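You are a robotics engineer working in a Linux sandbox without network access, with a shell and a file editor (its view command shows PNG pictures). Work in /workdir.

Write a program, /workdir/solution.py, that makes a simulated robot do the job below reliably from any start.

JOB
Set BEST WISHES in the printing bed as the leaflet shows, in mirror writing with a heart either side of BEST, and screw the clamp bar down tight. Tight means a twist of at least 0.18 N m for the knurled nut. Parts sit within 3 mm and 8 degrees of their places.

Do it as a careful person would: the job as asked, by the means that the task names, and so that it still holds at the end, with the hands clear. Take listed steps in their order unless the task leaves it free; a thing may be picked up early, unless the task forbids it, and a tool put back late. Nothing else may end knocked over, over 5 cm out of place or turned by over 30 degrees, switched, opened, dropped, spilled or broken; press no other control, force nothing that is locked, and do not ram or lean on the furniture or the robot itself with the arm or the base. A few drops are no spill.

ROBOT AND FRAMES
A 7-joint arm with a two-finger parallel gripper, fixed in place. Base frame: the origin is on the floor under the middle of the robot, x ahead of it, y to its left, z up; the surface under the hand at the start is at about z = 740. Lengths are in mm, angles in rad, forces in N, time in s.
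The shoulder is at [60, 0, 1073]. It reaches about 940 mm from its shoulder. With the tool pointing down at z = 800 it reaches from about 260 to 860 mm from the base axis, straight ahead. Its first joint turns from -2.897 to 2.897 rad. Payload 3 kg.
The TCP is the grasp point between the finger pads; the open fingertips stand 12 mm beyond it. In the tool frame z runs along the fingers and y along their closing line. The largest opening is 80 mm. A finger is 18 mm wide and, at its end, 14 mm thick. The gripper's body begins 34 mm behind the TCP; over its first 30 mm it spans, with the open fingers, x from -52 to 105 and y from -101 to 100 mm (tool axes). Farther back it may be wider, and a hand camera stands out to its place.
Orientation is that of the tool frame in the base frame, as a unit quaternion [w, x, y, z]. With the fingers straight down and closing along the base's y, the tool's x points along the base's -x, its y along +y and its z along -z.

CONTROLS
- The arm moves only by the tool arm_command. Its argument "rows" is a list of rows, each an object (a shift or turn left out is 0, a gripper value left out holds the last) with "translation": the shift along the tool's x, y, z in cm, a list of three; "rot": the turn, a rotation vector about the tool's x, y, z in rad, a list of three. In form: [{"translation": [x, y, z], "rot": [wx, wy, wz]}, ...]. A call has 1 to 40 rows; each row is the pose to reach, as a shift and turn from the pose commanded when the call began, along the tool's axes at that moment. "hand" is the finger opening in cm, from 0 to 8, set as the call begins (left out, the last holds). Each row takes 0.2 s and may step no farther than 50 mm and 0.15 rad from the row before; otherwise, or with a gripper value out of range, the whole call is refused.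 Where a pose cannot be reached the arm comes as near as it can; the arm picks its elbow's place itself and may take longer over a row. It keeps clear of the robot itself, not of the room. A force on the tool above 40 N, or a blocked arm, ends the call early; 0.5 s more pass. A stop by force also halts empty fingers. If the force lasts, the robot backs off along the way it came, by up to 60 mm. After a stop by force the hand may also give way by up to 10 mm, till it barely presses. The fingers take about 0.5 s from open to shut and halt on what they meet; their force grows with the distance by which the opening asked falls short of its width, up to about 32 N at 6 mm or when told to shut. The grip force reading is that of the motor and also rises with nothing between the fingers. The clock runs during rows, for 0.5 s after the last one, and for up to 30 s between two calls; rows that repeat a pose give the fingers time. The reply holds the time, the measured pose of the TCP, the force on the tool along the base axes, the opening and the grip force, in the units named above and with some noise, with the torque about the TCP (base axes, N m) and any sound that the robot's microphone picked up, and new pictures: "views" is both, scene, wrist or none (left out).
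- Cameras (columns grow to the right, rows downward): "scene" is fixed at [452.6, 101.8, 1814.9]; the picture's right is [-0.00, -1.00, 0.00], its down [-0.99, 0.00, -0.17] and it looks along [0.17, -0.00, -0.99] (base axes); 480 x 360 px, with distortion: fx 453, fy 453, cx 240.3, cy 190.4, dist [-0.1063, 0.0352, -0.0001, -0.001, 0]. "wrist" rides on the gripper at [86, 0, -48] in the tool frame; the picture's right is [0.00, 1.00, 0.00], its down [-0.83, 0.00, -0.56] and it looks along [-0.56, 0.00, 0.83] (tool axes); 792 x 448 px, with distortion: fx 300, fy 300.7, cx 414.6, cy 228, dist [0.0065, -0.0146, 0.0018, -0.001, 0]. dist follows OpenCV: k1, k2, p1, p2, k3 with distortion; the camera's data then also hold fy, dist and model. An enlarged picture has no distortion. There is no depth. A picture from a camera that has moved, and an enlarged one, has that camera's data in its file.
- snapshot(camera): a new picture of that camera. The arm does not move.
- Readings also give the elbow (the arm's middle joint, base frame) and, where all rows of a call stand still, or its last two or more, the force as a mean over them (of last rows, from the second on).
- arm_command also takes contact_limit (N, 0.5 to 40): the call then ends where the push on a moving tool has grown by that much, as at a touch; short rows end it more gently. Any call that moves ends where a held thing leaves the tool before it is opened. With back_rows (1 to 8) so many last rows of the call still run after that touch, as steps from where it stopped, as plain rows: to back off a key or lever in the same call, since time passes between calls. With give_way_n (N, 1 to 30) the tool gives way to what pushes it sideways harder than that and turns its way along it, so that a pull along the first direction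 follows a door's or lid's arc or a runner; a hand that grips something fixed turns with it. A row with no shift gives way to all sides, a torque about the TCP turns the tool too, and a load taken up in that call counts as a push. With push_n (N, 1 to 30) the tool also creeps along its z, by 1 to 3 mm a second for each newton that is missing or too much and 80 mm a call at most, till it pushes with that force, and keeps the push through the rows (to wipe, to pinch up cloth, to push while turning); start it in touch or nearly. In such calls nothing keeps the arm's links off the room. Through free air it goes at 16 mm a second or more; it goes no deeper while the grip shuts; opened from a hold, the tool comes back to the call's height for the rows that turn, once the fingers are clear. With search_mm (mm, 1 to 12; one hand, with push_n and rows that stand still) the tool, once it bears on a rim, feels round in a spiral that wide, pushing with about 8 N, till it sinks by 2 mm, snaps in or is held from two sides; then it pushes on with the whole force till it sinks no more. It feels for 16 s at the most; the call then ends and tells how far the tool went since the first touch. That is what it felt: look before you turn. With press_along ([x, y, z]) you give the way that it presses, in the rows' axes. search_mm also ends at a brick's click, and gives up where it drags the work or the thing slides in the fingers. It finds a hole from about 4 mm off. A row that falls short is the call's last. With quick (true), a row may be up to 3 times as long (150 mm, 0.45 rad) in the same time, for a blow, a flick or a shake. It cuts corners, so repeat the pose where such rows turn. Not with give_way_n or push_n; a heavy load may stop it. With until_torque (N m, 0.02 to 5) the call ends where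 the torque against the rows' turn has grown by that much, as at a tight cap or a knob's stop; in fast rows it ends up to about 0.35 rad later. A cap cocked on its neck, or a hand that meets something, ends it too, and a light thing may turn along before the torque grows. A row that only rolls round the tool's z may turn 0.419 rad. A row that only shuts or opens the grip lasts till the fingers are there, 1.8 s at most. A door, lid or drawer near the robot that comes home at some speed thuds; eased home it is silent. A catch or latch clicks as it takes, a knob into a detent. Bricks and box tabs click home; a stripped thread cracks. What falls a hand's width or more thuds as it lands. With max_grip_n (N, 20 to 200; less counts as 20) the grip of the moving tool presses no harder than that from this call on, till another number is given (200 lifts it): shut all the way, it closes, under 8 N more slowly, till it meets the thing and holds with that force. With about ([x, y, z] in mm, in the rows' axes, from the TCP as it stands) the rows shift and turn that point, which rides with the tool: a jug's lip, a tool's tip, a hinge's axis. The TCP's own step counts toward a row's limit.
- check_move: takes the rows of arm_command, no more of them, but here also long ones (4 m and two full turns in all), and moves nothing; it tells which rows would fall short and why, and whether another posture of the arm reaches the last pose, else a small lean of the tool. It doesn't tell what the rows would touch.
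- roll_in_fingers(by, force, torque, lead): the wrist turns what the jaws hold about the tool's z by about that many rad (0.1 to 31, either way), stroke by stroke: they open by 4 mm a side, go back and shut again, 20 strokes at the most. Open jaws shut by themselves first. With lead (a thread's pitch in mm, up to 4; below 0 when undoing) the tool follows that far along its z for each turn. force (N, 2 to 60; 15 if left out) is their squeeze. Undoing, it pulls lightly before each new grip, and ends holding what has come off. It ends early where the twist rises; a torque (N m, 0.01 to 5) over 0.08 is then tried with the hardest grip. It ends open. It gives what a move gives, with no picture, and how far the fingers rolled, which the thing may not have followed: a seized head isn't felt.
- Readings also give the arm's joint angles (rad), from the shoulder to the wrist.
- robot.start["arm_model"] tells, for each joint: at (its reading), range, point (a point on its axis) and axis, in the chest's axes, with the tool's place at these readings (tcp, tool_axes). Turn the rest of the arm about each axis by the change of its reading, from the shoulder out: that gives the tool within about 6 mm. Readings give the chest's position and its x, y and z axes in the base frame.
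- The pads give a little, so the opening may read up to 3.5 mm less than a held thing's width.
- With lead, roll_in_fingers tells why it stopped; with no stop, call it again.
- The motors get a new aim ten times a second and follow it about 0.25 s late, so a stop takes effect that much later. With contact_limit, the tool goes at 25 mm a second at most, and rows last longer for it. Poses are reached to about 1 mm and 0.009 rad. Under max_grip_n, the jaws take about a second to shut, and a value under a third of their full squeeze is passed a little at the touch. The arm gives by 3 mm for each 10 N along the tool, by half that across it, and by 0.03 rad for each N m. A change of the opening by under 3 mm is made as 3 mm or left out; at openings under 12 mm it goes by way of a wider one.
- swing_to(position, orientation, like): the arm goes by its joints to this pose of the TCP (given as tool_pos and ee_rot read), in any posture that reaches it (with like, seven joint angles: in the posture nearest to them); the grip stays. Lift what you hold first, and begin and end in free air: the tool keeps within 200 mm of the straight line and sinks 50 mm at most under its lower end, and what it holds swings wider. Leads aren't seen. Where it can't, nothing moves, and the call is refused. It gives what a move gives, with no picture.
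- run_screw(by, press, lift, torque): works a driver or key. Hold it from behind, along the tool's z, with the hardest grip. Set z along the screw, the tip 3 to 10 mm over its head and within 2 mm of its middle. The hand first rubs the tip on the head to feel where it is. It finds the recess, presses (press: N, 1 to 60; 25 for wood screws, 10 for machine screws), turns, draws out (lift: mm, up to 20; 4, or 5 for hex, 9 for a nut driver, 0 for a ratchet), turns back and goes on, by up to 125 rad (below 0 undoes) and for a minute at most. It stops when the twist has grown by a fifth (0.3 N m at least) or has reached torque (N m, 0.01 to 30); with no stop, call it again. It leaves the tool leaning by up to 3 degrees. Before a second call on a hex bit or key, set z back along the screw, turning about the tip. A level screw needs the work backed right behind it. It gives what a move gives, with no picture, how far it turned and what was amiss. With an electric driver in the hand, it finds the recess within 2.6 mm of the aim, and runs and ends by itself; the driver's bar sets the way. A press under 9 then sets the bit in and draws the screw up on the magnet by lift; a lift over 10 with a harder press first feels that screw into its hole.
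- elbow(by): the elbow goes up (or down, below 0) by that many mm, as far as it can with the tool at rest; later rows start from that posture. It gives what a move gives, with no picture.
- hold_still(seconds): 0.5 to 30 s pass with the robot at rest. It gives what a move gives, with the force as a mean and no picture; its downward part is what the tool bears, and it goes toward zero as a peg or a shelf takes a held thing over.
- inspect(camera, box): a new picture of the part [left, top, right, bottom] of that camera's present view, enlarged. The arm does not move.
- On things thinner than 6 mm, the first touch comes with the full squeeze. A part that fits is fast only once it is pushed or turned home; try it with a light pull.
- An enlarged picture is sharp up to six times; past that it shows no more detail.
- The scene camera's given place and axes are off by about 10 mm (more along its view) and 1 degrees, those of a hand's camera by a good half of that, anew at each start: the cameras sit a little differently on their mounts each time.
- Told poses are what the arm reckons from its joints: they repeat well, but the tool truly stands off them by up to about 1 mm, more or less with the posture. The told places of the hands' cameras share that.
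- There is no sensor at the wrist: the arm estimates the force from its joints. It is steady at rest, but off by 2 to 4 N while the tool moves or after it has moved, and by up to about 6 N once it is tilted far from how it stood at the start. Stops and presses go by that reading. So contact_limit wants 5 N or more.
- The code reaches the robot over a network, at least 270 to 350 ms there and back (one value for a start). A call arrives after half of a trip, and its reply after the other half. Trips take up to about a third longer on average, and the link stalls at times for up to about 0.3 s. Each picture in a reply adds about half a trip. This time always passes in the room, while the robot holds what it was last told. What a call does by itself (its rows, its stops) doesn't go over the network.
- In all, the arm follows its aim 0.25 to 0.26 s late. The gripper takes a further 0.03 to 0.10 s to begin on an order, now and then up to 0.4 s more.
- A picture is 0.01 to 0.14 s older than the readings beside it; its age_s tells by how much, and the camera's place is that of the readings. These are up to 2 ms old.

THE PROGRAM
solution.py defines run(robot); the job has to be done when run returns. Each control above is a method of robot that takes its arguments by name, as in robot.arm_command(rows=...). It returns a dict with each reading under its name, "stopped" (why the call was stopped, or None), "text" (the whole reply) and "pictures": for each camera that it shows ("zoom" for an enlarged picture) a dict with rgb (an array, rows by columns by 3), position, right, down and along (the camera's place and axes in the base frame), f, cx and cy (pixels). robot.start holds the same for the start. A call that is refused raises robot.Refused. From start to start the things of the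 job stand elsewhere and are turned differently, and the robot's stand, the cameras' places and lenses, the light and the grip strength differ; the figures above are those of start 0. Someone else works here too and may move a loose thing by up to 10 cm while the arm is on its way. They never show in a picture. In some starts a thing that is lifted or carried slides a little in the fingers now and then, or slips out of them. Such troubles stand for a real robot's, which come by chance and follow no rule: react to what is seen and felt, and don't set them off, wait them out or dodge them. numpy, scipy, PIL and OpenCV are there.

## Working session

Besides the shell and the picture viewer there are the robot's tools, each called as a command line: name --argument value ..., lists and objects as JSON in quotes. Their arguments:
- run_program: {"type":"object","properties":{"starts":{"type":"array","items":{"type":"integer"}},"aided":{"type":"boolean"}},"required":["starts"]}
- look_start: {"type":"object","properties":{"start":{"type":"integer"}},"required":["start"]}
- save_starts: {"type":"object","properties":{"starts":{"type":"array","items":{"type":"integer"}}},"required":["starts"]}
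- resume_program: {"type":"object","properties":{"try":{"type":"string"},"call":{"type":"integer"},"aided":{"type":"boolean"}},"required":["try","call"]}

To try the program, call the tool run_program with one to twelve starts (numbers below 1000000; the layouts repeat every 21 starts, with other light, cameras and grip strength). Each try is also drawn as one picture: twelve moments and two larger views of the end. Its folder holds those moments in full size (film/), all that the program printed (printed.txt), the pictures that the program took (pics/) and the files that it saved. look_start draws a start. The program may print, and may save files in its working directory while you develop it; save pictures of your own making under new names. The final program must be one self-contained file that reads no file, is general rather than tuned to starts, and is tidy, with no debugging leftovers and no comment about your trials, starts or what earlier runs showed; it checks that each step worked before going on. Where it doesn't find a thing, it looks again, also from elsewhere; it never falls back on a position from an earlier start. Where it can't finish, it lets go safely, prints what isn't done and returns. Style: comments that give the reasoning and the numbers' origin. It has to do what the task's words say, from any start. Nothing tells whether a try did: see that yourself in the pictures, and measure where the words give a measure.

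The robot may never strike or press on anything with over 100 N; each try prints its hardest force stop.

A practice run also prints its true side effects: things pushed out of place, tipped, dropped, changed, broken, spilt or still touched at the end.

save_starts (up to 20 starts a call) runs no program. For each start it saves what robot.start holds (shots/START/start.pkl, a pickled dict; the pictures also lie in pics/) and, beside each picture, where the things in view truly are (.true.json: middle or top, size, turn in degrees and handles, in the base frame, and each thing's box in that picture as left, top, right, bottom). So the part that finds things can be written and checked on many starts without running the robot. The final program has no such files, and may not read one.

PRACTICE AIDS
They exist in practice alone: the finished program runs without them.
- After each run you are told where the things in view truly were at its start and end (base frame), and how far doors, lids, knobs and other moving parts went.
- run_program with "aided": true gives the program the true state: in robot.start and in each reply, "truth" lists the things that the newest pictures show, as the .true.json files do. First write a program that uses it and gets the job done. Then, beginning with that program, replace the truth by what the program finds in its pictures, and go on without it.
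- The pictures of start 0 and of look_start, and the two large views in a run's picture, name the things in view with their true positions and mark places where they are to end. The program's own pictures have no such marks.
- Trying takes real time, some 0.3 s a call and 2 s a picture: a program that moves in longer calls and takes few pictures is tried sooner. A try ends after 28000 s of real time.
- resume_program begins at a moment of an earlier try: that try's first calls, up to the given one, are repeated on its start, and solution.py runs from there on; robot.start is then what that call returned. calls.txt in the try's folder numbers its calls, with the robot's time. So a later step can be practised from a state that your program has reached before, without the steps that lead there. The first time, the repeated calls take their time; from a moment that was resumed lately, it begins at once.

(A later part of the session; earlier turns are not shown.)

run_program --starts '[17,18]'

```text
start 17: the program ran to its end; ended at 1051 s after 592 calls; force stops 6, the hardest at 40 N; side effects: none; picture: runs/030_start17/film.png
truly, at the start (base frame, mm): printing bed middle [715.0, 150.0, 763.0], turned -90.0 degrees; heart block middle [698.0, -63.0, 764.0], turned 69.0 degrees; letter b block middle [775.0, 462.0, 764.0], turned 93.0 degrees; letter e block middle [713.0, 382.0, 764.0], turned -13.0 degrees; letter s block middle [499.0, 182.0, 764.0], turned 33.0 degrees; letter t block middle [644.0, -111.0, 764.0], turned -10.0 degrees; heart block middle [635.0, 286.0, 764.0], turned 22.0 degrees; letter w block middle [497.0, 76.0, 764.0], turned 70.0 degrees; letter i block middle [731.0, 453.0, 764.0], turned 30.0 degrees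; letter s block middle [708.0, 6.0, 764.0], turned 166.0 degrees; letter h block middle [812.0, -152.0, 764.0], turned -142.0 degrees; letter e block middle [737.0, 312.0, 764.0], turned -11.0 degrees; letter s block middle [463.0, 462.0, 748.0], turned -173.0 degrees; clamp bar middle [585.0, 150.0, 756.0], turned -90.0 degrees; knurled nut middle [745.0, 544.0, 755.0], turned -24.0 degrees; knurled nut middle [734.0, -224.0, 755.0], turned 88.0 degrees
truly, at the end (base frame, mm): printing bed middle [716.0, 150.0, 763.0], turned -89.0 degrees; heart block middle [747.0, 199.0, 772.0], turned -89.0 degrees; letter b block middle [749.0, 122.0, 772.0], turned -89.0 degrees; letter e block middle [749.0, 140.0, 772.0], turned -89.0 degrees; letter s block middle [749.0, 160.0, 772.0], turned -89.0 degrees; letter t block middle [748.0, 179.0, 772.0], turned -89.0 degrees; heart block middle [749.0, 102.0, 772.0], turned -89.0 degrees; letter w block middle [684.0, 100.0, 772.0], turned -89.0 degrees; letter i block middle [684.0, 119.0, 772.0], turned -88.0 degrees; letter s block middle [683.0, 140.0, 772.0], turned -89.0 degrees; letter h block middle [683.0, 158.0, 772.0], turned -89.0 degrees; letter e block middle [683.0, 178.0, 772.0], turned -89.0 degrees; letter s block middle [683.0, 197.0, 772.0], turned -89.0 degrees; clamp bar middle [716.0, 151.0, 774.0], turned -89.0 degrees; knurled nut middle [746.0, 544.0, 755.0], turned -24.0 degrees; knurled nut middle [736.0, -224.0, 755.0], turned 88.0 degrees
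A 11.8 26.7 [('1.2', 21), ('1.3', 11), ('1.5', 7), ('1.6', 11)]
B 14 11.8 17.5 19.3 19.3 1.1 False stopped in row 1: the force on the tool passed its limit at  [-0.3, 1.8, 0.3] [-2.22, 1.25, 1.33]
B 20 11.8 16.4 19.3 19.3 1.4 False stopped in row 1: the force on the tool passed its limit at  [-0.6, 0.3, 3.0] [-1.15, 0.69, 5.82]
B 22 11.8 17.0 19.3 19.3 1.1 False stopped in row 1: the force on the tool passed its limit at  [0.6, 1.2, 2.9] [-1.71, 1.03, 2.36]
B 24 11.5 16.3 19.3 19.3 1.1 False stopped in row 1: the force on the tool passed its limit at  [-3.3, 1.1, 4.4] [-2.31, 0.0, 4.96]
B 44 11.5 17.3 19.0 19.3 1.1 False stopped in row 1: the force on the tool passed its limit at  [0.4, 0.9, 1.8] [-1.54, 1.21, 2.53]
B 11.8 16.4 [('1.1', 4), ('1.2', 14), ('1.3', 17), ('1.4', 1), ('1.5', 3), ('1.6', 10), ('1.8', 1)]
C 2 11.5 26.9 17.4 17.4 1.2 False  [0.4, 0.5, 0.5] [-0.13, 0.62, 1.27]
C 25 11.5 26.8 18.5 18.5 1.2 False stopped in row 1: the force on the tool passed its limit at  [0.1, 0.8, -0.6] [-2.13, 1.08, 5.13]
C 33 11.5 27.1 17.4 17.4 1.2 False  [-0.1, 0.2, 1.0] [-0.51, 0.1, 1.31]
C 11.5 26.3 [('1.2', 25), ('1.3', 14), ('1.5', 3), ('1.6', 7), ('1.9', 1)]

start 18: the program ran to its end; ended at 999 s after 576 calls; force stops 4, the hardest at 40 N; side effects: none; picture: runs/030_start18/film.png
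truly, at the start (base frame, mm): printing bed middle [760.0, 104.0, 763.0], turned -90.0 degrees; heart block middle [772.0, -30.0, 764.0], turned 91.0 degrees; letter b block middle [729.0, 436.0, 764.0], turned -112.0 degrees; letter e block middle [765.0, 278.0, 764.0], turned -46.0 degrees; letter s block middle [567.0, 70.0, 764.0], turned -7.0 degrees; letter t block middle [722.0, -216.0, 764.0], turned 71.0 degrees; heart block middle [717.0, 249.0, 764.0], turned 127.0 degrees; letter w block middle [631.0, -36.0, 764.0], turned 173.0 degrees; letter i block middle [698.0, 392.0, 764.0], turned -130.0 degrees; letter s block middle [684.0, -46.0, 764.0], turned 154.0 degrees; letter h block middle [665.0, -180.0, 764.0], turned 102.0 degrees; letter e block middle [841.0, 173.0, 764.0], turned -76.0 degrees; letter s block middle [592.0, 462.0, 764.0], turned -104.0 degrees; clamp bar middle [533.0, 259.0, 756.0], turned -156.0 degrees; knurled nut middle [669.0, 467.0, 755.0], turned 60.0 degrees; knurled nut middle [684.0, -291.0, 755.0], turned -117.0 degrees
truly, at the end (base frame, mm): printing bed middle [762.0, 104.0, 763.0], turned -90.0 degrees; heart block middle [793.0, 152.0, 772.0], turned -90.0 degrees; letter b block middle [794.0, 75.0, 772.0], turned -90.0 degrees; letter e block middle [796.0, 94.0, 773.0], turned -90.0 degrees; letter s block middle [729.0, 94.0, 772.0], turned -90.0 degrees; letter t block middle [794.0, 133.0, 772.0], turned -90.0 degrees; heart block middle [794.0, 56.0, 772.0], turned -90.0 degrees; letter w block middle [730.0, 55.0, 772.0], turned -90.0 degrees; letter i block middle [730.0, 75.0, 772.0], turned -90.0 degrees; letter s block middle [794.0, 114.0, 772.0], turned -90.0 degrees; letter h block middle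 [729.0, 114.0, 772.0], turned 90.0 degrees; letter e block middle [730.0, 133.0, 772.0], turned -90.0 degrees; letter s block middle [729.0, 152.0, 772.0], turned -90.0 degrees; clamp bar middle [761.0, 103.0, 776.0], turned -90.0 degrees; knurled nut middle [670.0, 467.0, 755.0], turned 60.0 degrees; knurled nut middle [684.0, -291.0, 755.0], turned -117.0 degrees
A 11.7 27.9 [('1.2', 9), ('1.3', 20), ('1.4', 2), ('1.5', 6), ('1.6', 11), ('1.7', 1), ('1.9', 1)]
B 11.9 16.9 [('1.2', 5), ('1.3', 23), ('1.4', 10), ('1.5', 3), ('1.6', 8), ('1.7', 1)]
C 1 11.7 27.9 12.4 12.1 1.0 False stopped in row 1: the force on the tool passed its limit at  [2.3, 1.7, 1.6] [-1.04, 0.83, 3.56]
C 15 11.7 27.9 17.6 19.4 1.2 False stopped in row 1: the force on the tool passed its limit at  [1.7, 0.8, -0.1] [1.44, 2.37, 2.96]
C 18 11.5 28.2 18.5 18.5 1.1 False stopped in row 1: the force on the tool passed its limit at  [0.6, 0.3, 1.5] [-2.94, 0.69, 5.42]
C 48 11.7 28.2 20.3 20.2 1.1 False stopped in row 1: the force on the tool passed its limit at  [0.0, 0.8, 3.3] [0.38, 0.68, 3.32]
C 11.5 27.8 [('1.0', 1), ('1.1', 2), ('1.2', 11), ('1.3', 21), ('1.4', 2), ('1.5', 2), ('1.6', 11)]
```

```bash
cd /workdir && cat src/a_geom.py src/b_parts.py
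```

```text
import collections
import copy
import functools
import heapq
import itertools
import math

import cv2
import numpy as np
from scipy.optimize import least_squares
from scipy.spatial.transform import Rotation

# ---------------------------------------------------------------------------
# Poses: 4 x 4 matrices, mm and rad, in the base frame unless named otherwise.
# ---------------------------------------------------------------------------

X, Y, Z = np.eye(3)


def turn(vector):
    """Rotation matrix of a rotation vector."""
    return cv2.Rodrigues(np.asarray(vector, float))[0]


def turn_vector(matrix):
    return Rotation.from_matrix(matrix[:3, :3]).as_rotvec()


def pose(place=(0, 0, 0), axes=None):
    out = np.eye(4)
    out[:3, 3] = place
    if axes is not None:
        out[:3, :3] = axes
    return out


def inverse(frame):
    return pose(-frame[:3, :3].T @ frame[:3, 3], frame[:3, :3].T)


def carry(frame, points):
    """Points given in a frame, as seen from outside it."""
    return np.asarray(points, float) @ frame[:3, :3].T + frame[:3, 3]


def shifted(frame, by):
    return pose(frame[:3, 3] + by, frame[:3, :3])


def nudged(frame, step):
    """The frame shifted by step[:3] and turned about its own origin by step[3:]."""
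    return pose(frame[:3, 3] + step[:3], turn(step[3:]) @ frame[:3, :3])


def difference(a, b):
    """The step by which b has to be nudged to become a."""
    return np.r_[(a - b)[:3, 3], turn_vector(a[:3, :3] @ b[:3, :3].T)]


def apart(a, b):
    """Distance and angle between two poses."""
    cosine = (np.trace(a[:3, :3].T @ b[:3, :3]) - 1) / 2
    return np.linalg.norm(a[:3, 3] - b[:3, 3]), math.acos(np.clip(cosine, -1, 1))


def unit(vectors):
    vectors = np.asarray(vectors, float)
    return vectors / np.maximum(np.linalg.norm(vectors, axis=-1, keepdims=True), 1e-12)


def heading(vector):
    return math.atan2(vector[1], vector[0])


def level(angle):
    return np.array([math.cos(angle), math.sin(angle), 0.0])


def wrap(angle):
    return (angle + math.pi) % (2 * math.pi) - math.pi


def grid(*axes):
    """All combinations of the values, a row each."""
    return np.stack(np.meshgrid(*axes, indexing="ij"), axis=-1).reshape(-1, len(axes)).astype(float)


def squared(matrix):
    """The rotation nearest to a matrix of rounded axes."""
    u, _, vt = np.linalg.svd(matrix)
    return u @ vt


def upright(place, angle):
    return pose(place, turn(Z * angle))


def span(low, high, step):
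    """Evenly spread values from low to high, both included, at most step apart."""
    return np.linspace(low, high, max(2, math.ceil((high - low) / step) + 1))


# ---------------------------------------------------------------------------
# Shapes: unions of convex prisms.
# ---------------------------------------------------------------------------

PLAIN, LIGHT, DARK = 0, 1, -1       # a prism's shade, where it is known beside its neighbours


def box(xs, ys, zs, shade=PLAIN):
    return [(xs[0], ys[0]), (xs[1], ys[0]), (xs[1], ys[1]), (xs[0], ys[1])], *zs, 2, shade


def disc(x, radius, zs, shade=PLAIN, sides=24):
    angles = np.arange(sides) * 2 * math.pi / sides
    return np.c_[x + radius * np.cos(angles), radius * np.sin(angles)], *zs, 2, shade


def ridge(middle, width, zs, chamfer, ends, axis, shade):
    """A bar along x (axis 0) or y (axis 1) with both upper edges chamfered."""
    w, (low, top) = width / 2, zs
    section = np.array([(-w, low), (w, low), (w, top - chamfer), (w - chamfer, top),
                        (chamfer - w, top), (-w, top - chamfer)]) + (middle, 0)
    return (section if axis == 0 else section[:, ::-1]), *ends, axis, shade


class Shape:
    """A rigid thing, for drawing its edges, casting rays at it and keeping clear of it.
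    A prism is (corners of its section, low end, high end, axis, shade); the section's two
    coordinates are those that follow the axis in the round x, y, z."""

    def __init__(self, prisms):
        sides = max(len(outline) for outline, *_ in prisms) + 2
        self.planes = np.zeros((len(prisms), sides, 4), np.float32)
        self.planes[:, :, 3] = -1e6          # padding: a plane that holds everything
        self.shades = np.array([prism[4] for prism in prisms])
        edges = []
        for index, (outline, low, high, axis, _) in enumerate(prisms):
            count, spokes = len(outline), outline - np.mean(outline, axis=0)
            outline = np.asarray(outline)[np.argsort(np.arctan2(spokes[:, 1], spokes[:, 0]))]
            ends = [np.roll(np.c_[np.full(count, h), outline], axis, axis=1) for h in (low, high)]
            along = np.eye(3)[axis]
            normals = unit(np.cross(np.roll(ends[0], -1, axis=0) - ends[0], along))
            self.planes[index, :count] = np.c_[normals, -np.sum(normals * ends[0], axis=1)]
            self.planes[index, count:count + 2] = [[*-along, low], [*along, -high]]
            for i in range(count):
                j = (i + 1) % count
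                edges += [(ends[0][i], ends[0][j], normals[i], -along),
                          (ends[1][i], ends[1][j], normals[i], along),
                          (ends[0][i], ends[1][i], normals[i - 1], normals[i])]
        self.edges = np.array(edges, float)
        self.corners = np.unique(self.edges[:, 0], axis=0)
        self.middle = (self.corners.min(axis=0) + self.corners.max(axis=0)) / 2
        self.radius = np.linalg.norm(self.corners - self.middle, axis=1).max()

    def along_edges(self, chosen, spacing):
        a, b = self.edges[chosen, 0], self.edges[chosen, 1]
        counts = np.maximum(np.linalg.norm(b - a, axis=1) // spacing, 1).astype(int)
        edge = np.repeat(np.arange(len(a)), counts)
        share = (np.arange(len(edge)) - (np.cumsum(counts) - counts)[edge] + 0.5) / counts[edge]
        return a[edge] + share[:, None] * (b - a)[edge], unit(b - a)[edge]

    def wire(self):
        """Points on all edges, closer together than a finger is thick, at most one in 3 mm."""
        points = np.vstack([self.corners, self.along_edges(slice(None), 5)[0]])
        return points[np.unique(np.round(points / 3), axis=0, return_index=True)[1]]

    def cast(self, eye, targets):
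        """Along rays from eye (0) through targets (1): where the first prism is met, and which."""
        normals = self.planes[..., :3].transpose(1, 0, 2)
        rate = normals @ (targets - eye).T.astype(np.float32)
        rate[np.abs(rate) < 1e-9] = 1e-9
        at = -(normals @ eye + self.planes[..., 3].T).astype(np.float32)[..., None] / rate
        enter = np.where(rate < 0, at, -np.inf).max(axis=0)
        leave = np.where(rate > 0, at, np.inf).min(axis=0)
        enter[(enter >= leave) | (leave < 0)] = np.inf
        first = enter.min(axis=0)
        return first, np.where(np.isfinite(first), enter.argmin(axis=0), -1)

    def distance(self, points):
        """Distance of points from the shape (a little short near corners), below 0 inside."""
        planes = self.planes.transpose(1, 0, 2)
        reach = planes[..., :3] @ points.T.astype(np.float32) + planes[..., 3:]
        return reach.max(axis=0).min(axis=0)

    def outline(self, eye, spacing):
        """Points and directions of the edges that show from eye, and how the shade steps across
        them. Creases within a dark prism don't show."""
        a, _, one, other = self.edges.transpose(1, 0, 2)
        faces = np.sum((eye - a) * one, axis=1) > 0, np.sum((eye - a) * other, axis=1) > 0
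        sharp = np.sum(one * other, axis=1) < 0.8
        points, along = self.along_edges((faces[0] != faces[1]) | (faces[0] & sharp), spacing)
        across = 0.2 * unit(np.cross(along, points - eye))
        depth, hit = self.cast(eye, np.vstack([points, points + across, points - across]))
        count = len(points)
        seen = depth[:count] > 1 - 0.3 / np.linalg.norm(points - eye, axis=1)
        left, right = np.where(hit < 0, PLAIN, self.shades[hit])[count:].reshape(2, count)
        keep = seen & ((left != DARK) | (right != DARK))
        step = (left - right) // 2 * (left * right < 0)
        return points[keep], along[keep], step[keep]
# ---------------------------------------------------------------------------
# The things of the job. Sizes come from fitting these shapes to enlarged pictures. Each frame
# has its origin in the middle of the underside, with z up.
# ---------------------------------------------------------------------------

# The bed: x runs along the rows, to the right as seen from the robot; y points away from it.
PLATE, PITCH, ROW, STUD, SPACER_TOP, STUD_TOP = 8.0, 19.62, 32.65, 89.45, 17.7, 31.0
BED = Shape(
    [box((-110, 110), (-54, 54), (1, PLATE - 0.1), LIGHT)]
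    + [ridge(side * y, 5.8, (PLATE - 0.1, 17.9), 1.9, (-62.2, 62.2), 0, DARK)
       for side in (-1, 1) for y in (16.1, 49.2)]
    + [ridge(k * PITCH, 2.3, (PLATE - 0.1, 16.8), 0.8, ends, 1, DARK)
       for ends in ((-49.2, -16.1), (16.1, 49.2)) for k in range(-3, 4)]
    + [disc(side * STUD, radius, zs, LIGHT, 12) for side in (-1, 1)
       for radius, zs in ((9.1, (PLATE - 0.1, SPACER_TOP)), (3, (SPACER_TOP, STUD_TOP)))])

# A block: a long foot and a body whose top bears the glyph, 2 mm proud and upright along y.
FOOT_TOP, BODY_TOP, GLYPH_TOP = 9.8, 30.0, 32.0
BLOCK = Shape([box((-8, 8), (-13, 13), (0, FOOT_TOP)), box((-8, 8), (-9, 9), (FOOT_TOP, BODY_TOP))])

WHOLE_BLOCK = Shape([box((-8.4, 8.4), (-13.4, 13.4), (0, FOOT_TOP + 0.4)),
                     box((-8.4, 8.4), (-9.4, 9.4), (0, GLYPH_TOP))])

# Outlines of the glyphs as one reads them, in 0.1 mm; "/" begins a hole. N, O and R are spares.
# Both broad sides of a letter's block bear it again in print, readable and smaller.
GLYPHS = {
    "heart": "0,-61 -9,-46 -50,-6 -63,12 -64,30 -58,46 -43,58 -28,60 -12,55 0,42 12,55 28,60 "
             "43,58 58,46 64,30 63,12 50,-6 9,-46",
    "B": "-60,68 -60,-68 20,-68 42,-62 55,-48 60,-30 53,-7 33,3 47,14 53,32 47,54 33,65 12,68 / "
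         "-31,47 10,47 23,40 23,22 10,13 -31,13 / -31,-9 14,-9 30,-19 30,-37 14,-47 -31,-47",
    "E": "-56,68 -56,-68 56,-68 56,-46 -26,-46 -26,-11 47,-11 47,12 -26,12 -26,46 52,46 52,68",
    "H": "-59,68 -59,-68 -29,-68 -29,-11 29,-11 29,-68 59,-68 59,68 29,68 29,13 -29,13 -29,68",
    "I": "-14,68 -14,-68 14,-68 14,68",
    "S": "-22,68 -38,61 -50,46 -52,30 -47,11 -38,1 -21,-7 19,-17 27,-24 26,-37 12,-46 -12,-46 "
         "-23,-40 -30,-27 -57,-30 -52,-46 -38,-61 -18,-69 15,-69 41,-60 52,-48 57,-34 56,-17 "
         "48,-1 30,10 -14,21 -23,29 -21,41 -5,47 16,44 26,31 52,35 48,51 34,64 17,69",
    "T": "-58,68 -58,46 -14,46 -14,-68 14,-68 14,46 58,46 58,68",
    "W": "-65,68 -41,-68 -14,-68 0,24 15,-68 42,-68 65,68 43,68 29,-28 12,68 -12,68 -29,-28 -43,68",
    "N": "-58,68 -58,-68 -32,-68 -32,33 25,-68 58,-68 58,68 32,68 32,-32 -26,68",
    "O": "-14,69 -36,61 -55,43 -66,12 -66,-12 -57,-41 -40,-59 -14,-69 14,-69 40,-59 57,-41 "
         "66,-12 66,12 55,43 36,61 14,69 / -7,46 7,46 25,38 37,14 37,-14 25,-37 7,-46 -7,-46 "
         "-25,-37 -37,-14 -37,14 -25,38",
    "R": "-63,68 -63,-68 -33,-68 -33,-16 -2,-16 30,-68 63,-68 26,-11 46,0 56,16 56,41 42,61 "
         "18,68 / -33,46 10,46 26,34 26,18 12,5 -33,5",
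}
PRINT_MIDDLE, PRINT_WIDE = 20.3, 0.72
PRINT_HIGH = np.array([0.52 if name == "W" else 0.72 for name in GLYPHS])

NUT = Shape([disc(0, 8.2, (0, 4), LIGHT), disc(0, 13.1, (4, 14), LIGHT),
             disc(0, 3.3, (13, 14.02), DARK, 12)])

BAR = Shape([box((-106, 106), (-22, 22), (0, 5)), box((-49.5, 49.5), (-5.65, 5.65), (5, 17))]
            + [disc(side * STUD, 3.6, (4, 5.02), DARK, 12) for side in (-1, 1)])

# The cutting mat, with its origin on its top, and the leaflet that leans back from its far edge.
MAT_HALF, MAT_THICK = np.array([430.0, 170.0]), 8.0
MAT = Shape([box((-MAT_HALF[0], MAT_HALF[0]), (-MAT_HALF[1], MAT_HALF[1]), (-MAT_THICK, 0))])
LEAFLET_HALF, LEAFLET_DEEP, LEAFLET_HIGH = 210.5, 151.0, 262.0
LEAFLET = Shape([([(0, 0), (LEAFLET_DEEP, 0), (LEAFLET_DEEP, LEAFLET_HIGH)],
                  -LEAFLET_HALF, LEAFLET_HALF, 0, PLAIN)])
LEAFLET_ON_MAT = pose((0, 176.5, -MAT_THICK))
MAT_TOP = 740.0 + MAT_THICK         # the task gives the table's height

# Flat tops on which a dropped part may come to stand: the shape, half the top's sides, its height.
LEDGES = (BED, (110, 54), PLATE), (BED, (62, 52), 18), (BAR, (106, 22), 5)
SHAPES = {"bed": BED, "bar": BAR, "nut": NUT}
HALF_TURN = pose(axes=turn(Z * math.pi))


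class Part:
    """A loose thing. A block's name is its glyph, or None while that hasn't been read.
    Its seat is None until it is home in the bed."""

    def __init__(self, name, frame):
        self.name, self.frame, self.seat = name, frame, None
        self.shape, self.solid = SHAPES.get(name, BLOCK), SHAPES.get(name, WHOLE_BLOCK)

    @property
    def middle(self):
        return carry(self.frame, self.shape.middle)

    @property
    def corners(self):
        return carry(self.frame, self.solid.corners)


NOMINAL_CAMERA = pose((86, 0, -48), squared(np.array([(0, 1, 0), (-0.83, 0, -0.56), (-0.56, 0, 0.83)]).T))


def hand_shape(gap, camera=None):
    """The gripper in the tool's frame, after the task's figures and side views of it. The camera
    is a 22 mm cube behind its lens, whose pose in that frame differs from start to start."""
    prisms = []
    for side in (-1, 1):
        inner = gap / 2
        prisms.append(box((-9, 9), (side * inner, side * (inner + 14)), (-8, 12)))
        root = np.array([(0, -8), (14, -8), (26, -24), (26, -36), (0, -36)]) + (inner, 0)
        prisms.append((root * (side, 1), -10.5, 10.5, 0, PLAIN))
    prisms.append(([(-34, -19), (-34, 19), (-100, 33), (-100, -33)], -103, 103, 1, PLAIN))
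    prisms.append(box((-53, -28), (-17, 17), (-100, -49)))
    if camera is not None:
        cube, y = carry(camera, [(0, 13, -1), (0, -13, -1), (0, -13, -25)]), camera[1, 3]
        prisms.append(([*cube[:, [2, 0]], (-120, 35), (-100, 25)], y - 14, y + 14, 1, PLAIN))
        prisms += [disc(0, 55, (-260, -100), sides=8), disc(0, 90, (-170, -115), sides=12)]
    return Shape(prisms)
```

```bash
cd /workdir && cat src/c_view.py
```

```text
# ---------------------------------------------------------------------------
# Pictures, and fitting shapes to the edges in them.
# ---------------------------------------------------------------------------

FAINT = 0.08    # a relative step of brightness that is as likely grain as an edge


class Mount:
    """How the hand's camera truly sits against its told place; shared by all its pictures."""

    def __init__(self):
        self.shift = np.eye(4)


class View:
    """An undistorted picture. Covers are the (shape, pose) pairs that may hide things in it."""

    def __init__(self, image, told, f, centre, mount, covers=()):
        self.image, self.told, self.f, self.centre = image, told, f, np.asarray(centre, float)
        self.mount, self.covers = mount, list(covers)
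        self.heeded = np.ones(image.shape[:2], np.float32)      # 0 where edges are accounted for
        self.blurred = functools.cache(
            lambda level: cv2.GaussianBlur(image, (0, 0), 0.7 * 2 ** level))

    @classmethod
    def of(cls, picture, mount, covers=()):
        rgb, f, centre = picture["rgb"], picture["f"], (picture["cx"], picture["cy"])
        if "dist" in picture:
            lens = np.array([[f, 0, centre[0]], [0, picture["fy"], centre[1]], [0, 0, 1]])
            plain = lens.copy()
            plain[1, 1] = f
            rgb = cv2.undistort(rgb, lens, np.array(picture["dist"]), None, plain)
        axes = squared(np.array([picture["right"], picture["down"], picture["along"]]).T)
        image = rgb.astype(np.float32) + 12     # contrasts are ratios; this tames grain in the dark
        return cls(image, pose(picture["position"], axes), f, centre, mount, covers)

    @property
    def camera(self):
        return self.told @ self.mount.shift

    @property
    def eye(self):
        return self.camera[:3, 3]

    def project(self, points):
        seen = carry(inverse(self.camera), points)
        return seen[..., :2] / np.maximum(seen[..., 2:], 1e-3) * self.f + self.centre

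    def scale(self, point):
        """Pixels for each mm at that point."""
        return self.f / max((point - self.eye) @ self.camera[:3, 2], 1.0)

    def on_level(self, pixels, height):
        """Where the pixels' rays meet a height."""
        flat = (np.asarray(pixels, float) - self.centre) / self.f
        rays = np.concatenate([flat, np.ones_like(flat[..., :1])], axis=-1) @ self.camera[:3, :3].T
        return self.eye + rays * (height - self.eye[2]) / np.minimum(rays[..., 2:], -1e-3)

    def pick(self, pixels, blur=1.0):
        """Colours at a two-way array of pixels, smoothed over about blur pixels."""
        pixels = pixels.astype(np.float32)
        image = self.blurred(max(0, round(math.log2(max(blur, 1)))))
        return cv2.remap(image, pixels[..., 0], pixels[..., 1], cv2.INTER_LINEAR,
                         borderMode=cv2.BORDER_REPLICATE)

    def shows(self, points, border=3):
        """Which points are in the picture and behind none of the covers."""
        pixels, eye = self.project(points), self.eye
        size = np.array(self.image.shape[1::-1])
        shown = ((pixels > border) & (pixels < size - 1 - border)).all(axis=1)
        rays = unit(points - eye)
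        for shape, frame in self.covers:
            middle = carry(frame, shape.middle) - eye
            near = shown & (middle @ middle - (rays @ middle) ** 2 < shape.radius ** 2)
            if near.any():
                back = inverse(frame)
                shown[near] = shape.cast(carry(back, eye), carry(back, points[near]))[0] > 0.995
        return shown

    def slopes(self):
        """Relative steps of each colour over two pixels, to the right and downward."""
        return [cv2.Sobel(np.log(self.image), -1, dx, 1 - dx, scale=0.25) * self.heeded[..., None]
                for dx in (1, 0)]

    def rays(self):
        """For each pixel, the point on its ray that lies 100 mm ahead."""
        pixels = np.indices(self.image.shape[:2])[::-1].transpose(1, 2, 0)
        flat = (pixels - self.centre) / self.f
        return carry(self.camera, 100 * np.dstack([flat, np.ones(flat.shape[:2])]))

    def but(self, covers):
        """The same picture with more covers."""
        other = copy.copy(self)
        other.covers = self.covers + list(covers)
        return other

    def aimed(self, point, radius, step, along=None):
        """The picture as a camera at the same place would take it that looks along a direction
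        (at the point, if none is given) and shows so much around the point, step mm a pixel."""
        along = unit(point - self.eye) if along is None else along
        right = unit(np.cross(self.camera[:3, 1], along))
        camera = pose(self.eye, np.c_[right, np.cross(along, right), along])
        seen, half = carry(inverse(camera), point), math.ceil(radius / step)
        image = np.zeros((2 * half + 1, 2 * half + 1, 3), np.float32)
        other = View(image, camera, seen[2] / step, half - seen[:2] / step, Mount(), self.covers)
        pixels = self.project(other.rays()).astype(np.float32)
        image[:] = self.pick(pixels, 0.7 * step * self.scale(point))
        other.heeded = cv2.remap(self.heeded, pixels[..., 0], pixels[..., 1], cv2.INTER_NEAREST)
        return other


def visible_edges(view, shape, frame, spacing):
    """The shape's edge points that the view shows: in space, in the picture, their normals there
    and the step of shade along these."""
    points, along, step = shape.outline(carry(inverse(frame), view.eye), spacing)
    points, along = carry(frame, points), along @ frame[:3, :3].T
    keep = view.shows(points)
    points, pixels = points[keep], view.project(points[keep])
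    tangents = unit(view.project(points + 0.1 * along[keep]) - pixels)
    return points, pixels, tangents[:, ::-1] * (1, -1), step[keep]


def find_edges(view, pixels, normals, steps, reach):
    """For each point: how far along its normal the picture's edge lies (within reach pixels), and
    how clear it is, from 0 to 1. Edges that run another way or step the wrong way don't count."""
    pace = max(1.0, reach / 5)
    count = math.ceil(reach / pace) + 2
    offsets = np.arange(-count, count + 1) * pace
    line = pixels[:, None] + offsets[:, None] * normals[:, None]
    aside = pace * (normals[:, ::-1] * (1, -1))[:, None]
    before, middle, after = (view.pick(line + k * aside, pace) for k in (-1, 0, 1))
    profile = (before + middle + after) / 3
    across, along = profile[:, 2:] - profile[:, :-2], (after - before)[:, 1:-1]
    strength = np.linalg.norm(across, axis=2)
    strength[across.sum(axis=2) * steps[:, None] < 0] = 0
    left, centre, right = strength[:, :-2], strength[:, 1:-1], strength[:, 2:]
    across, along = (np.linalg.norm(slope / profile[:, 1:-1], axis=2) for slope in (across, along))
    clear = np.maximum(across - 1.5 * along, 0)[:, 1:-1]
    clear = (centre > left) * (centre >= right) * clear / (clear + FAINT)
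    offsets = offsets[2:-2] + pace * (left - right) / np.minimum(2 * (left + right) - 4 * centre, -1e-6)
    best = (clear * np.exp(-0.5 * (offsets / (reach + 0.5)).clip(-3, 3) ** 2)).argmax(axis=1)
    rows = np.arange(len(pixels))
    return offsets[rows, best].clip(-2 * reach, 2 * reach), clear[rows, best]


def spacing_of(shape):
    """Enough edge points for a steady fit, whatever the size."""
    return max(1.5, shape.radius / 30)


def support(views, shape, frame):
    """How well the pictures bear out the shape's edges at that pose, from 0 to 1."""
    total, count = 0.0, 0
    for view in views:
        points, pixels, normals, steps = visible_edges(view, shape, frame, spacing_of(shape))
        if len(points):
            slack = max(1.0, 0.5 * view.scale(points.mean(axis=0)))
            offsets, clear = find_edges(view, pixels, normals, steps, 1.5 * slack)
            total += np.sum(clear * np.exp(-0.5 * (offsets / slack) ** 2))
            count += len(points)
    return total / max(count, 30)


def loose(shift, tilt, axes=np.eye(3)):
    """Weights for what is known of a pose: its spreads along and about some axes."""
    both = np.kron(np.eye(2), axes)
    spread = np.r_[np.broadcast_to(shift, 3), np.broadcast_to(tilt, 3)]
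    return both @ np.diag(spread ** -2.0) @ both.T


def fit(views, shape, frame, reach, known, calibrate=False):
    """The pose near frame at which the shape's edges lie on those in the pictures: robust least
    squares, looking reach mm far at first and half as far each time. With calibrate, the camera's
    mount is fitted along with it."""
    first, mount = frame, views[0].mount
    # The task gives the mount as off by some 6 mm and 0.6 degrees; without calibrate it is fixed.
    weights = np.zeros((12, 12))
    weights[:6, :6], weights[6:, 6:] = known, loose(8, 0.015) * (1 if calibrate else 1e12)
    was = np.eye(4) if calibrate else mount.shift
    reaches = [reach / 1.6 ** k for k in range(12) if reach / 1.6 ** k > 0.7]
    for reach in reaches + [0.7, 0.6]:
        rates, misses, clears, slacks = [], [], [], []
        for view in views:
            points, pixels, normals, steps = visible_edges(view, shape, frame, spacing_of(shape))
            if len(points) < 8:
                continue
            camera, scale = view.camera, view.scale(points.mean(axis=0))
            offsets, clear = find_edges(view, pixels, normals, steps, max(reach * scale, 1.5))
            seen = carry(inverse(camera), points)
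            side = np.c_[normals, -np.sum(normals * (pixels - view.centre), axis=1) / view.f]
            way = side @ camera[:3, :3].T
            rates.append(np.c_[way, np.cross(points - frame[:3, 3], way), -side, -np.cross(seen, side)])
            misses.append(offsets * seen[:, 2] / view.f)
            # Neighbouring points err alike: a picture counts as 20 points good to 0.2 mm.
            clears.append(clear * 20 / 0.2 ** 2 / max(len(points), 20))
            slacks.append(np.full(len(points), max(reach / 2.5, 0.5 / scale)))
        if not rates:
            break
        rates, misses, clears, slacks = map(np.concatenate, (rates, misses, clears, slacks))
        gone = np.r_[difference(frame, first), difference(mount.shift, was)]
        step, slack = np.zeros(12), 4.0
        for _ in range(6):
            trust = clears / (1 + ((misses - rates @ step) / (slack * slacks)) ** 2) / max(reach, 1) ** 2
            step = np.linalg.solve(rates.T * trust @ rates + weights,
                                   rates.T * trust @ misses - weights @ gone)
            slack = max(slack / 2, 1)
        frame = nudged(frame, step[:6])
        if calibrate:
            mount.shift = mount.shift @ nudged(np.eye(4), step[6:])
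    return frame


def edge_layers(view):
    """How clear a thin edge is at each pixel, for twelve directions of its normal."""
    right, down = view.slopes()
    angles = np.arange(12) * math.pi / 12
    across = np.array([np.linalg.norm(math.cos(a) * right + math.sin(a) * down, axis=2) for a in angles])
    layers = []
    for angle, step, along in zip(angles, across, np.roll(across, 6, axis=0)):
        # A soft shadow is as steep two pixels aside; a true edge isn't.
        way = round(2 * math.sin(angle)), round(2 * math.cos(angle))
        aside = np.minimum(np.roll(step, way, (0, 1)), np.roll(step, (-way[0], -way[1]), (0, 1)))
        clear = np.maximum(step - 2.5 * along - aside, 0)
        layers.append(clear / (clear + FAINT))
    return layers


def search(view, shape, frames, reach, step, along=None):
    """Tries each pose at all shifts of up to reach mm, in steps of about step mm, across the line
    of sight (or across the direction along). Gives (score, shifted pose) for each, best first."""
    middle = np.mean([carry(frame, shape.middle) for frame in frames], axis=0)
    pool = 3 if step * view.scale(middle) > 4 else 1
    small = view.aimed(middle, 1.5 * shape.radius + reach + 3 * step, step / pool, along)
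    half, square, layers = math.ceil(reach / step), np.ones((3, 3)), []
    for layer in edge_layers(small):
        exact = cv2.dilate(layer, np.ones((pool, pool)))[::pool, ::pool]
        near = cv2.dilate(exact, square)
        layers.append(np.pad(0.35 * exact + 0.45 * near + 0.2 * cv2.dilate(near, square), half + 1))
    windows = np.lib.stride_tricks.sliding_window_view(np.array(layers), (2 * half + 1,) * 2, axis=(1, 2))
    found = []
    for frame in frames:
        _, pixels, normals, _ = visible_edges(small, shape, frame, 2 * spacing_of(shape))
        layer = np.round(np.arctan2(normals[:, 1], normals[:, 0]) * 12 / math.pi).astype(int) % 12
        column, row = np.round(pixels / pool).astype(int).T + 1
        # The 40 keeps poses that show few edges from winning by luck.
        scores = windows[layer, row, column].sum(axis=0) / (len(pixels) + 40)
        shift = (np.array(np.unravel_index(scores.argmax(), scores.shape))[::-1] - half) * step
        found.append((scores.max(), shifted(frame, small.camera[:3, :2] @ shift)))
    return sorted(found, key=lambda entry: -entry[0])


@functools.cache
def glyph_sheets():
    """The glyphs as bitmaps 24 mm wide with 0.1 mm to a pixel."""
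    sheets = np.zeros((len(GLYPHS), 241, 241), np.uint8)
    for sheet, text in zip(sheets, GLYPHS.values()):
        rings = [np.array([pair.split(",") for pair in ring.split()], np.int32) + 120
                 for ring in text.split("/")]
        cv2.fillPoly(sheet, rings, 1)
    return sheets.astype(np.float32)


def glyph_ink(right, up):
    """Ink at these places (a row each, mm from the middle) for each glyph (a column each)."""
    column, row = (np.clip(np.round(10 * mm + 120), 0, 240).astype(int) for mm in (right, up))
    return glyph_sheets()[np.arange(len(GLYPHS)), row, column]


def misprint(views, frame):
    """How badly the ink that shows on a block at that pose agrees with each glyph (mean square;
    a row each, the second column for the block turned round), and the mm² of its top and of its
    printed sides that this rests on."""
    errors, whole, areas = np.zeros((len(GLYPHS), 2)), 0.0, np.zeros(2)
    for view in views:
        middle = carry(frame, (0, 0, 21))
        step = max(0.3, 0.7 / view.scale(middle))
        small = view.aimed(middle, 18, step)
        size, back = small.image.shape[0], inverse(frame)
        eye, targets = carry(back, small.eye), carry(back, small.rays().reshape(-1, 3))
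        hits = eye + np.minimum(BLOCK.cast(eye, targets)[0], 1e3)[:, None] * (targets - eye)
        x, y, z = hits.T
        shown = view.shows(carry(frame, hits))
        wall = shown & (z > FOOT_TOP + 1.5) & (z < BODY_TOP - 1)
        top = shown & (abs(z - BODY_TOP) < 0.01) & (abs(x) < 7.3) & (abs(y) < 8.3)
        side = wall & (abs(abs(y) - 9) < 0.01) & (abs(x) < 7.2)
        flank = wall & (abs(abs(x) - 8) < 0.01) & (abs(y) < 8.2)
        green, seen, mask = small.image[..., 1].ravel(), np.zeros(size * size), np.zeros(size * size)
        for face in (top, side, flank):
            if face.sum() * step ** 2 > 25:
                # Ink has about 0.3 of the bare wood's brightness, the shade beside it over 0.8.
                seen[face] = np.clip((0.85 - green[face] / np.percentile(green[face], 92)) / 0.5, 0, 1)
                mask[face] = step ** 2
        drawn = np.zeros((size * size, len(GLYPHS), 2), np.float32)
        for height in np.linspace(BODY_TOP, GLYPH_TOP, 4) if eye[2] > GLYPH_TOP else ():
            raised = eye + (targets - eye) * (height - eye[2]) / np.minimum(targets - eye, -1e-6)[:, 2:]
            drawn = np.maximum(drawn, np.dstack([glyph_ink(-way * raised[:, :1], way * raised[:, 1:2])
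                                                 for way in (1, -1)]))
        printed = glyph_ink((-np.sign(y) * x)[side, None] / PRINT_WIDE,
                            (z[side, None] - PRINT_MIDDLE) / PRINT_HIGH)
        drawn[side, 1:] = printed[:, 1:, None]      # the hearts have no print
        rows, columns = np.nonzero(mask.reshape(size, size)[2:-2, 2:-2])
        seen = seen.reshape(size, size)[rows + 2, columns + 2, None]
        slack, squares = range(-2, 3) if step < 0.4 else range(-1, 2), []
        for blur in (1.0, 2.0):     # the cameras differ in sharpness
            soft = cv2.GaussianBlur(drawn.reshape(size, size, -1), (0, 0), blur)
            squares += [np.sum((soft[rows + 2 + down, columns + 2 + right] - seen) ** 2, axis=0)
                        for down in slack for right in slack]
        errors += np.min(squares, axis=0).reshape(-1, 2)
        whole += len(rows)
        areas = np.maximum(areas, [mask[top].sum(), mask[side].sum()])
    return errors / max(whole, 1), areas


def spots(view, height):
    """Places at that height where sharp edges run in all directions within a block's size.
    Blocks give 0.25 and more, the mat's grid under 0.09."""
    scale = view.scale(view.on_level(np.array(view.image.shape[1::-1]) / 2, height))
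    right, down = (cv2.GaussianBlur(slope, (0, 0), 0.7) for slope in view.slopes())
    size = np.sum(right ** 2 + down ** 2, axis=2)
    weight = size / (size ** 2 + 0.2 ** 4)
    xx, xy, yy = (cv2.GaussianBlur(np.sum(a * b, axis=2) * weight, (0, 0), 8 * scale)
                  for a, b in ((right, right), (right, down), (down, down)))
    busy = ((xx + yy) / 2 - np.hypot((xx - yy) / 2, xy)) * scale
    peak = busy == cv2.dilate(busy, np.ones((int(24 * scale) | 1,) * 2))
    rows, columns = np.nonzero(peak & (busy > 0.11))
    order = np.argsort(-busy[rows, columns])
    return view.on_level(np.c_[columns, rows][order], height)


def spill(views, place):
    """A function that tells what share of the edges near the place lie outside a part's outline."""
    smalls = [view.aimed(place, 32, 0.8) for view in views]
    sizes = [np.sum(np.square(small.slopes()), axis=(0, 3)) for small in smalls]
    edges = [size ** 2 / (size ** 2 + 0.25 ** 4) for size in sizes]

    def share(part):
        outside = 0.0
        for small, edge in zip(smalls, edges):
            inside = np.zeros(edge.shape, np.uint8)
            cv2.fillConvexPoly(inside, cv2.convexHull(small.project(part.corners).astype(np.int32)), 1)
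            outside += edge[cv2.dilate(inside, np.ones((7, 7))) == 0].sum()
        return outside / (sum(edge.sum() for edge in edges) + 1)

    return share
```

```bash
cd /workdir && cat src/e_world.py
```

```text
# ---------------------------------------------------------------------------
# What is known of the table, and recognising things on it.
# ---------------------------------------------------------------------------

def ratios(colours):
    """Logs of green over red and of green over blue."""
    logs = np.log(colours)
    return logs[..., 1] - logs[..., 0], logs[..., 1] - logs[..., 2]


def green(over_red, over_blue):
    """The mat's colour in any light: its logs are 0.30 to 0.46 and 0.13 to 0.28."""
    return (over_red > 0.18) & (over_blue > 0.07)


def blobs(mask, least):
    """The masks of the patches that are at least so many cells wide, the largest first."""
    solid = cv2.morphologyEx(mask.astype(np.uint8), cv2.MORPH_OPEN, np.ones((least, least)))
    _, labels, stats, _ = cv2.connectedComponentsWithStats(solid)
    return [labels == k + 1 for k in np.argsort(-stats[1:, cv2.CC_STAT_AREA])]


def colour_map(views, cells, test):
    """Which cells of a level grid pass a test of their colour in any of the views."""
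    passed = np.zeros(cells.shape[:2], bool)
    for view in views:
        shown = view.shows(cells.reshape(-1, 3)).reshape(passed.shape)
        passed |= shown & test(*ratios(view.pick(view.project(cells))))
    return passed


def level_grid(xs, ys, height):
    return grid(xs, ys, [height]).reshape(len(xs), len(ys), 3)


def rectangle(points):
    """Frame (x along its length, y away from the robot) and sides of the box round points."""
    middle, sides, angle = cv2.minAreaRect(points[:, :2].astype(np.float32))
    angle = math.radians(angle if sides[0] > sides[1] else angle + 90)
    frame = upright([*middle, points[0, 2]], angle)
    return (frame if frame[:2, 1] @ middle > 0 else frame @ HALF_TURN), sorted(sides)[::-1]


def find_mat(views, step=5):
    """The frame and sides of the largest green patch within reach, on a grid of that step; or None.
    The bed and the bar may cut the mat in two, so patches that fit within its size are joined."""
    cells = level_grid(np.arange(-300, 1200, step), np.arange(-1100, 1100, step), MAT_TOP)
    mat = np.zeros(cells.shape[:2], bool)
    for patch in blobs(colour_map(views, cells, green), 15 // step):
        fits = np.less(rectangle(cells[mat | patch])[1], 2 * MAT_HALF + 40).all()
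        if patch.sum() * step ** 2 > 120 ** 2 and (fits or not mat.any()):
            mat |= patch
    return rectangle(cells[mat]) if mat.any() else None


def all_attitudes(shape):
    """Rotations about 15 degrees apart, without those that a shape's symmetry repeats."""
    heights = np.linspace(1, -1, 170)
    poles = [turn(Z * 2.39996 * k) @ turn(Y * math.acos(h)) for k, h in enumerate(heights)]
    spins = [0] if shape is NUT else np.arange(12) * math.pi / 12
    return [pole @ turn(Z * spin) for pole in poles for spin in spins]


def centred(shape, middle, axes):
    return pose(middle - axes @ shape.middle, axes)


def distinct(found, count):
    """The first poses of a search that differ in more than their spin by half a turn."""
    kept = []
    for _, frame in found:
        if all(min(apart(frame, other)[1], apart(frame @ HALF_TURN, other)[1]) > 0.35
               for other in kept):
            kept.append(frame)
            if len(kept) == count:
                break
    return kept


def judge(views, shape, frame, trust=0.0):
    """How well the pictures show that shape at that pose, and the part it would be. A block is
    named if no other glyph comes near, and turned round if its glyph agrees better that way by
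    more than the share trust."""
    score = support(views, shape, frame)
    if shape is not BLOCK:
        return score, Part(next(name for name in SHAPES if SHAPES[name] is shape), frame)
    errors, (top, sides) = misprint(views, frame)
    best, second = np.argsort(errors.min(axis=1))[:2]
    error = errors[best].min()
    read = (top > 60 or sides > 90) and errors[second].min() > 1.25 * error + 0.004
    turned = errors[best, 0] > (1 + trust) * errors[best, 1] + trust / 100
    part = Part(list(GLYPHS)[best] if read else None, frame @ HALF_TURN if turned else frame)
    part.dbg = score, error, errors[second].min(), errors[best].max() - error, top, sides  #DEV
    return score - 3 * error, part


class World:
    """The mat, the leaflet, the loose parts and, as outlines, whatever else lies about."""

    def __init__(self, mat=None):
        self.mat, self.parts, self.cloth, self.strangers = mat, [], [], []

    @property
    def leaflet(self):
        return self.mat @ LEAFLET_ON_MAT

    @property
    def seated(self):
        return [part for part in self.parts if part.seat]

    def named(self, name):
        return [part for part in self.parts if part.name == name and not part.seat]

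    def small_ones(self):
        """The middles of the blocks and nuts."""
        return [part.middle for part in self.parts if part.shape in (BLOCK, NUT)]

    def floor(self, points, margin=0.0):
        """Height of the mat or the table under points; margin widens the mat."""
        inside = (abs(carry(inverse(self.mat), points)[..., :2]) < MAT_HALF + margin).all(axis=-1)
        return np.where(inside, MAT_TOP, MAT_TOP - MAT_THICK)

    def levels(self, place):
        """The heights on which something may stand near a place: the floor, and what lies flat on it."""
        heights = [self.floor(place)]
        for part, (shape, half, top) in itertools.product(self.parts, LEDGES):
            if part.shape is shape and (abs(carry(inverse(part.frame), place)[:2]) < np.add(half, 10)).all():
                heights.append(part.frame[2, 3] + top)
        return heights

    def has_room(self, part):
        """Whether a part at its pose keeps out of the floor and the other parts, to within 4 mm."""
        points = carry(part.frame, np.vstack([part.shape.wire, part.shape.middle]))
        rooms = [solid.distance(carry(inverse(frame), points)).min() for solid, frame in self.covers(part)]
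        return min(*rooms, (points[:, 2] - self.floor(points, margin=-5)).min()) > -4

    def covers(self, *but):
        return [(LEAFLET, self.leaflet)] + [(p.solid, p.frame) for p in self.parts if p not in but]

    def obstacles(self, *but):
        """Points on everything that stands on the table. The cloth counts as 40 mm high, and a
        thing that wasn't recognised as a cube that would hold a block."""
        points = [carry(part.frame, part.solid.wire) for part in self.parts if part not in but]
        points += [place + grid(*[(-18, -6, 6, 18)] * 3) for place in self.strangers]
        points += [patch[::3] + Z * 27 for patch in self.cloth]
        return np.vstack([carry(self.mat, MAT.wire[MAT.wire[:, 2] > -1]), *points])

    def from_walls(self, points):
        """How far the points keep from the leaflet, and from the wall that it leans on, less the
        3 mm by which their place may be off."""
        points = carry(inverse(self.leaflet), points)
        return min(LEAFLET.distance(points).min(), LEAFLET_DEEP - points[:, 1].max()) - 3

    def shift(self, part, frame):
        """Notes a part's new pose; what sits in the bed goes along with it."""
        if part.shape is BED:
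            for rider in self.seated:
                rider.frame = frame @ inverse(part.frame) @ rider.frame
        part.frame = frame

    # --- finding the large things ---

    def map_cloth(self, views):
        """The folded shirt beside the mat: green or teal patches off the mat."""
        cells = carry(self.mat, level_grid(np.arange(-750, 750, 5), np.arange(-420, 330, 5), 5))
        teal = colour_map(views, cells, lambda red, blue: (red > 0.08) & (blue > -0.2))
        off = self.floor(cells, margin=15) < MAT_TOP
        self.cloth = [cells[patch] for patch in blobs(teal & off, 3) if patch.sum() > 60]

    def find_bed(self, view):
        """The bed anywhere on or beside the mat, with its y away from the robot."""
        view, found = view.but([(LEAFLET, self.leaflet)]), []
        for x in (-330, -110, 110, 330):
            frames = [self.mat @ upright((x, -40, 0), a) for a in span(-1.55, 1.55, 0.07)]
            found += search(view, BED, frames, 170, 2.5, -Z)[:1]
        return max(found, key=lambda entry: entry[0])

    def find_bar(self, views):
        """Where the largest blue patch lies, and along which way; or None."""
        cells = carry(self.mat, level_grid(np.arange(-650, 650, 4), np.arange(-480, 330, 4), 3))
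        views = [view.but([(LEAFLET, self.leaflet)]) for view in views]
        patches = blobs(colour_map(views, cells, lambda red, blue: (red > 0.25) & (blue < -0.25)), 3)
        return rectangle(cells[patches[0]])[0] if patches and patches[0].sum() > 150 else None

    # --- finding the small things ---

    def beyond_known(self, view):
        """The view without the edges of known things. Of the flat ones only the edges are left
        out, as something may lie on them. Edges amid green are shadows on the mat."""
        mask = np.zeros(view.image.shape[:2], np.uint8)

        def fill(points):
            if (carry(inverse(view.camera), points)[:, 2] > 5).all():
                hull = cv2.convexHull(view.project(points).astype(np.int32))
                cv2.fillConvexPoly(mask, hull, 1)

        over_red, over_blue = ratios(view.blurred(0))
        wood = cv2.dilate(np.uint8(over_blue - over_red > 0.3), np.ones((13, 13)))
        for shape, frame in [(MAT, self.mat)] + self.covers():
            if shape in (MAT, BED, BAR):    # the bed is grey: where wood shows, a block hides it
                for column, row in visible_edges(view, shape, frame, 1.0)[1].astype(int):
                    mask[row, column] |= shape is not BED or not wood[row, column]
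            elif shape is LEAFLET:
                fill(carry(frame, (shape.corners[:, None] + grid((-4, 4), (-4, 4), [0])).reshape(-1, 3)))
            else:
                fill(carry(frame, shape.corners))
        for patch in self.cloth:
            rim = patch[cv2.convexHull(patch[:, :2].astype(np.float32), returnPoints=False)[:, 0]]
            fill((rim[:, None] + grid((-15, 15), (-15, 15), (-13, 25))).reshape(-1, 3))
        coarse = view.rays()[::4, ::4]
        far = view.eye + 3 * (coarse.reshape(-1, 3) - view.eye)
        hand = ~view.shows(far, border=-9).reshape(coarse.shape[:2])
        mask |= cv2.dilate(cv2.resize(hand.astype(np.uint8), mask.shape[::-1]), np.ones((15, 15)))
        width = int(4 * view.scale(view.on_level(np.array(mask.shape[::-1]) / 2, MAT_TOP))) | 1
        bare = cv2.erode(green(over_red, over_blue).astype(np.uint8), np.ones((7, 7)))
        view = view.but(self.covers())
        view.heeded = np.float32(1 - (cv2.dilate(mask, np.ones((width, width))) | bare))
        return view

    def unexplained(self, view):
        """Places where the view shows something unknown, on the table round the mat."""
        places = spots(self.beyond_known(view), MAT_TOP + 15)
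        x, y, _ = carry(inverse(self.mat), places).T
        return places[(abs(x) < 600) & (y > -380) & (y < 300)]

    def refit(self, views, shape, frame, reach):
        """The fit near a pose. One picture tells little of the distance, so a part that lies flat
        on one of the levels within the errors of a fit is held to that, and any other to about
        the height and the tilt that it had."""
        up = np.round(frame[2, :3])
        tilt = np.cross(frame[:3, :3] @ up, Z)
        flat = centred(shape, carry(frame, shape.middle), turn(tilt) @ frame[:3, :3])
        low = flat[2, 3] if up[2] > 0 else carry(flat, shape.corners)[:, 2].min()
        drop = min(low - np.array(self.levels(carry(flat, shape.middle))), key=abs)
        if abs(up).sum() == 1 and np.linalg.norm(tilt) * shape.radius < 2.2 and abs(drop) < 4.5:
            return fit(views, shape, shifted(flat, -drop * Z), reach, loose((9, 9, 0.15), (0.003, 0.003, 0.3)))
        return fit(views, shape, frame, reach, loose((5, 5, 0.7), 0.05))

    def standing_at(self, view, place):
        """The best guess at a block or nut that stands near the place: (score, part)."""
        view, guesses = view.but(self.covers()), []
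        kinds = (BLOCK, np.arange(24) * math.pi / 24, 2), (NUT, [0], 1)
        for (shape, angles, count), (ledge, height) in itertools.product(kinds, enumerate(self.levels(place))):
            middle = view.on_level(view.project(place), height + shape.middle[2])
            found = search(view, shape, [centred(shape, middle, turn(Z * a)) for a in angles], 14, 1.0, -Z)
            for frame in distinct(found, count):
                frame[2, 3] = height if ledge else self.floor(frame[:3, 3])
                guesses.append(judge([view], shape, self.refit([view], shape, frame, 2)))
        return max(guesses, key=lambda guess: guess[0] * self.has_room(guess[1]))

    def lying_at(self, views, place):
        """The best guess at a block or nut near the place, in any attitude: (score, part). Each
        view in turn gives attitudes and a line of sight, the one before it the place on that line."""
        outside = spill([self.beyond_known(view) for view in views], place)
        views, guesses = [view.but(self.covers()) for view in views], []
        for (shape, count), k in itertools.product(((BLOCK, 12), (NUT, 3)), range(len(views))):
            frames = [centred(shape, place, axes) for axes in all_attitudes(shape)]
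            for frame in distinct(search(views[k], shape, frames, 20, 1.1), count):
                if len(views) > 1:
                    line = unit(carry(frame, shape.middle) - views[k].eye)
                    frames = [shifted(frame, line * mm) for mm in span(-40, 25, 2.5)]
                    frame = search(views[k - 1], shape, frames, 1, 1.1)[0][1]
                guesses.append(judge(views, shape, fit(views, shape, frame, 4, loose(9, 0.3))))
        part = max(guesses, key=lambda guess: guess[0] - 0.5 * outside(guess[1]) + self.has_room(guess[1]))[1]
        return judge(views, part.shape, self.refit(views, part.shape, part.frame, 2))
```

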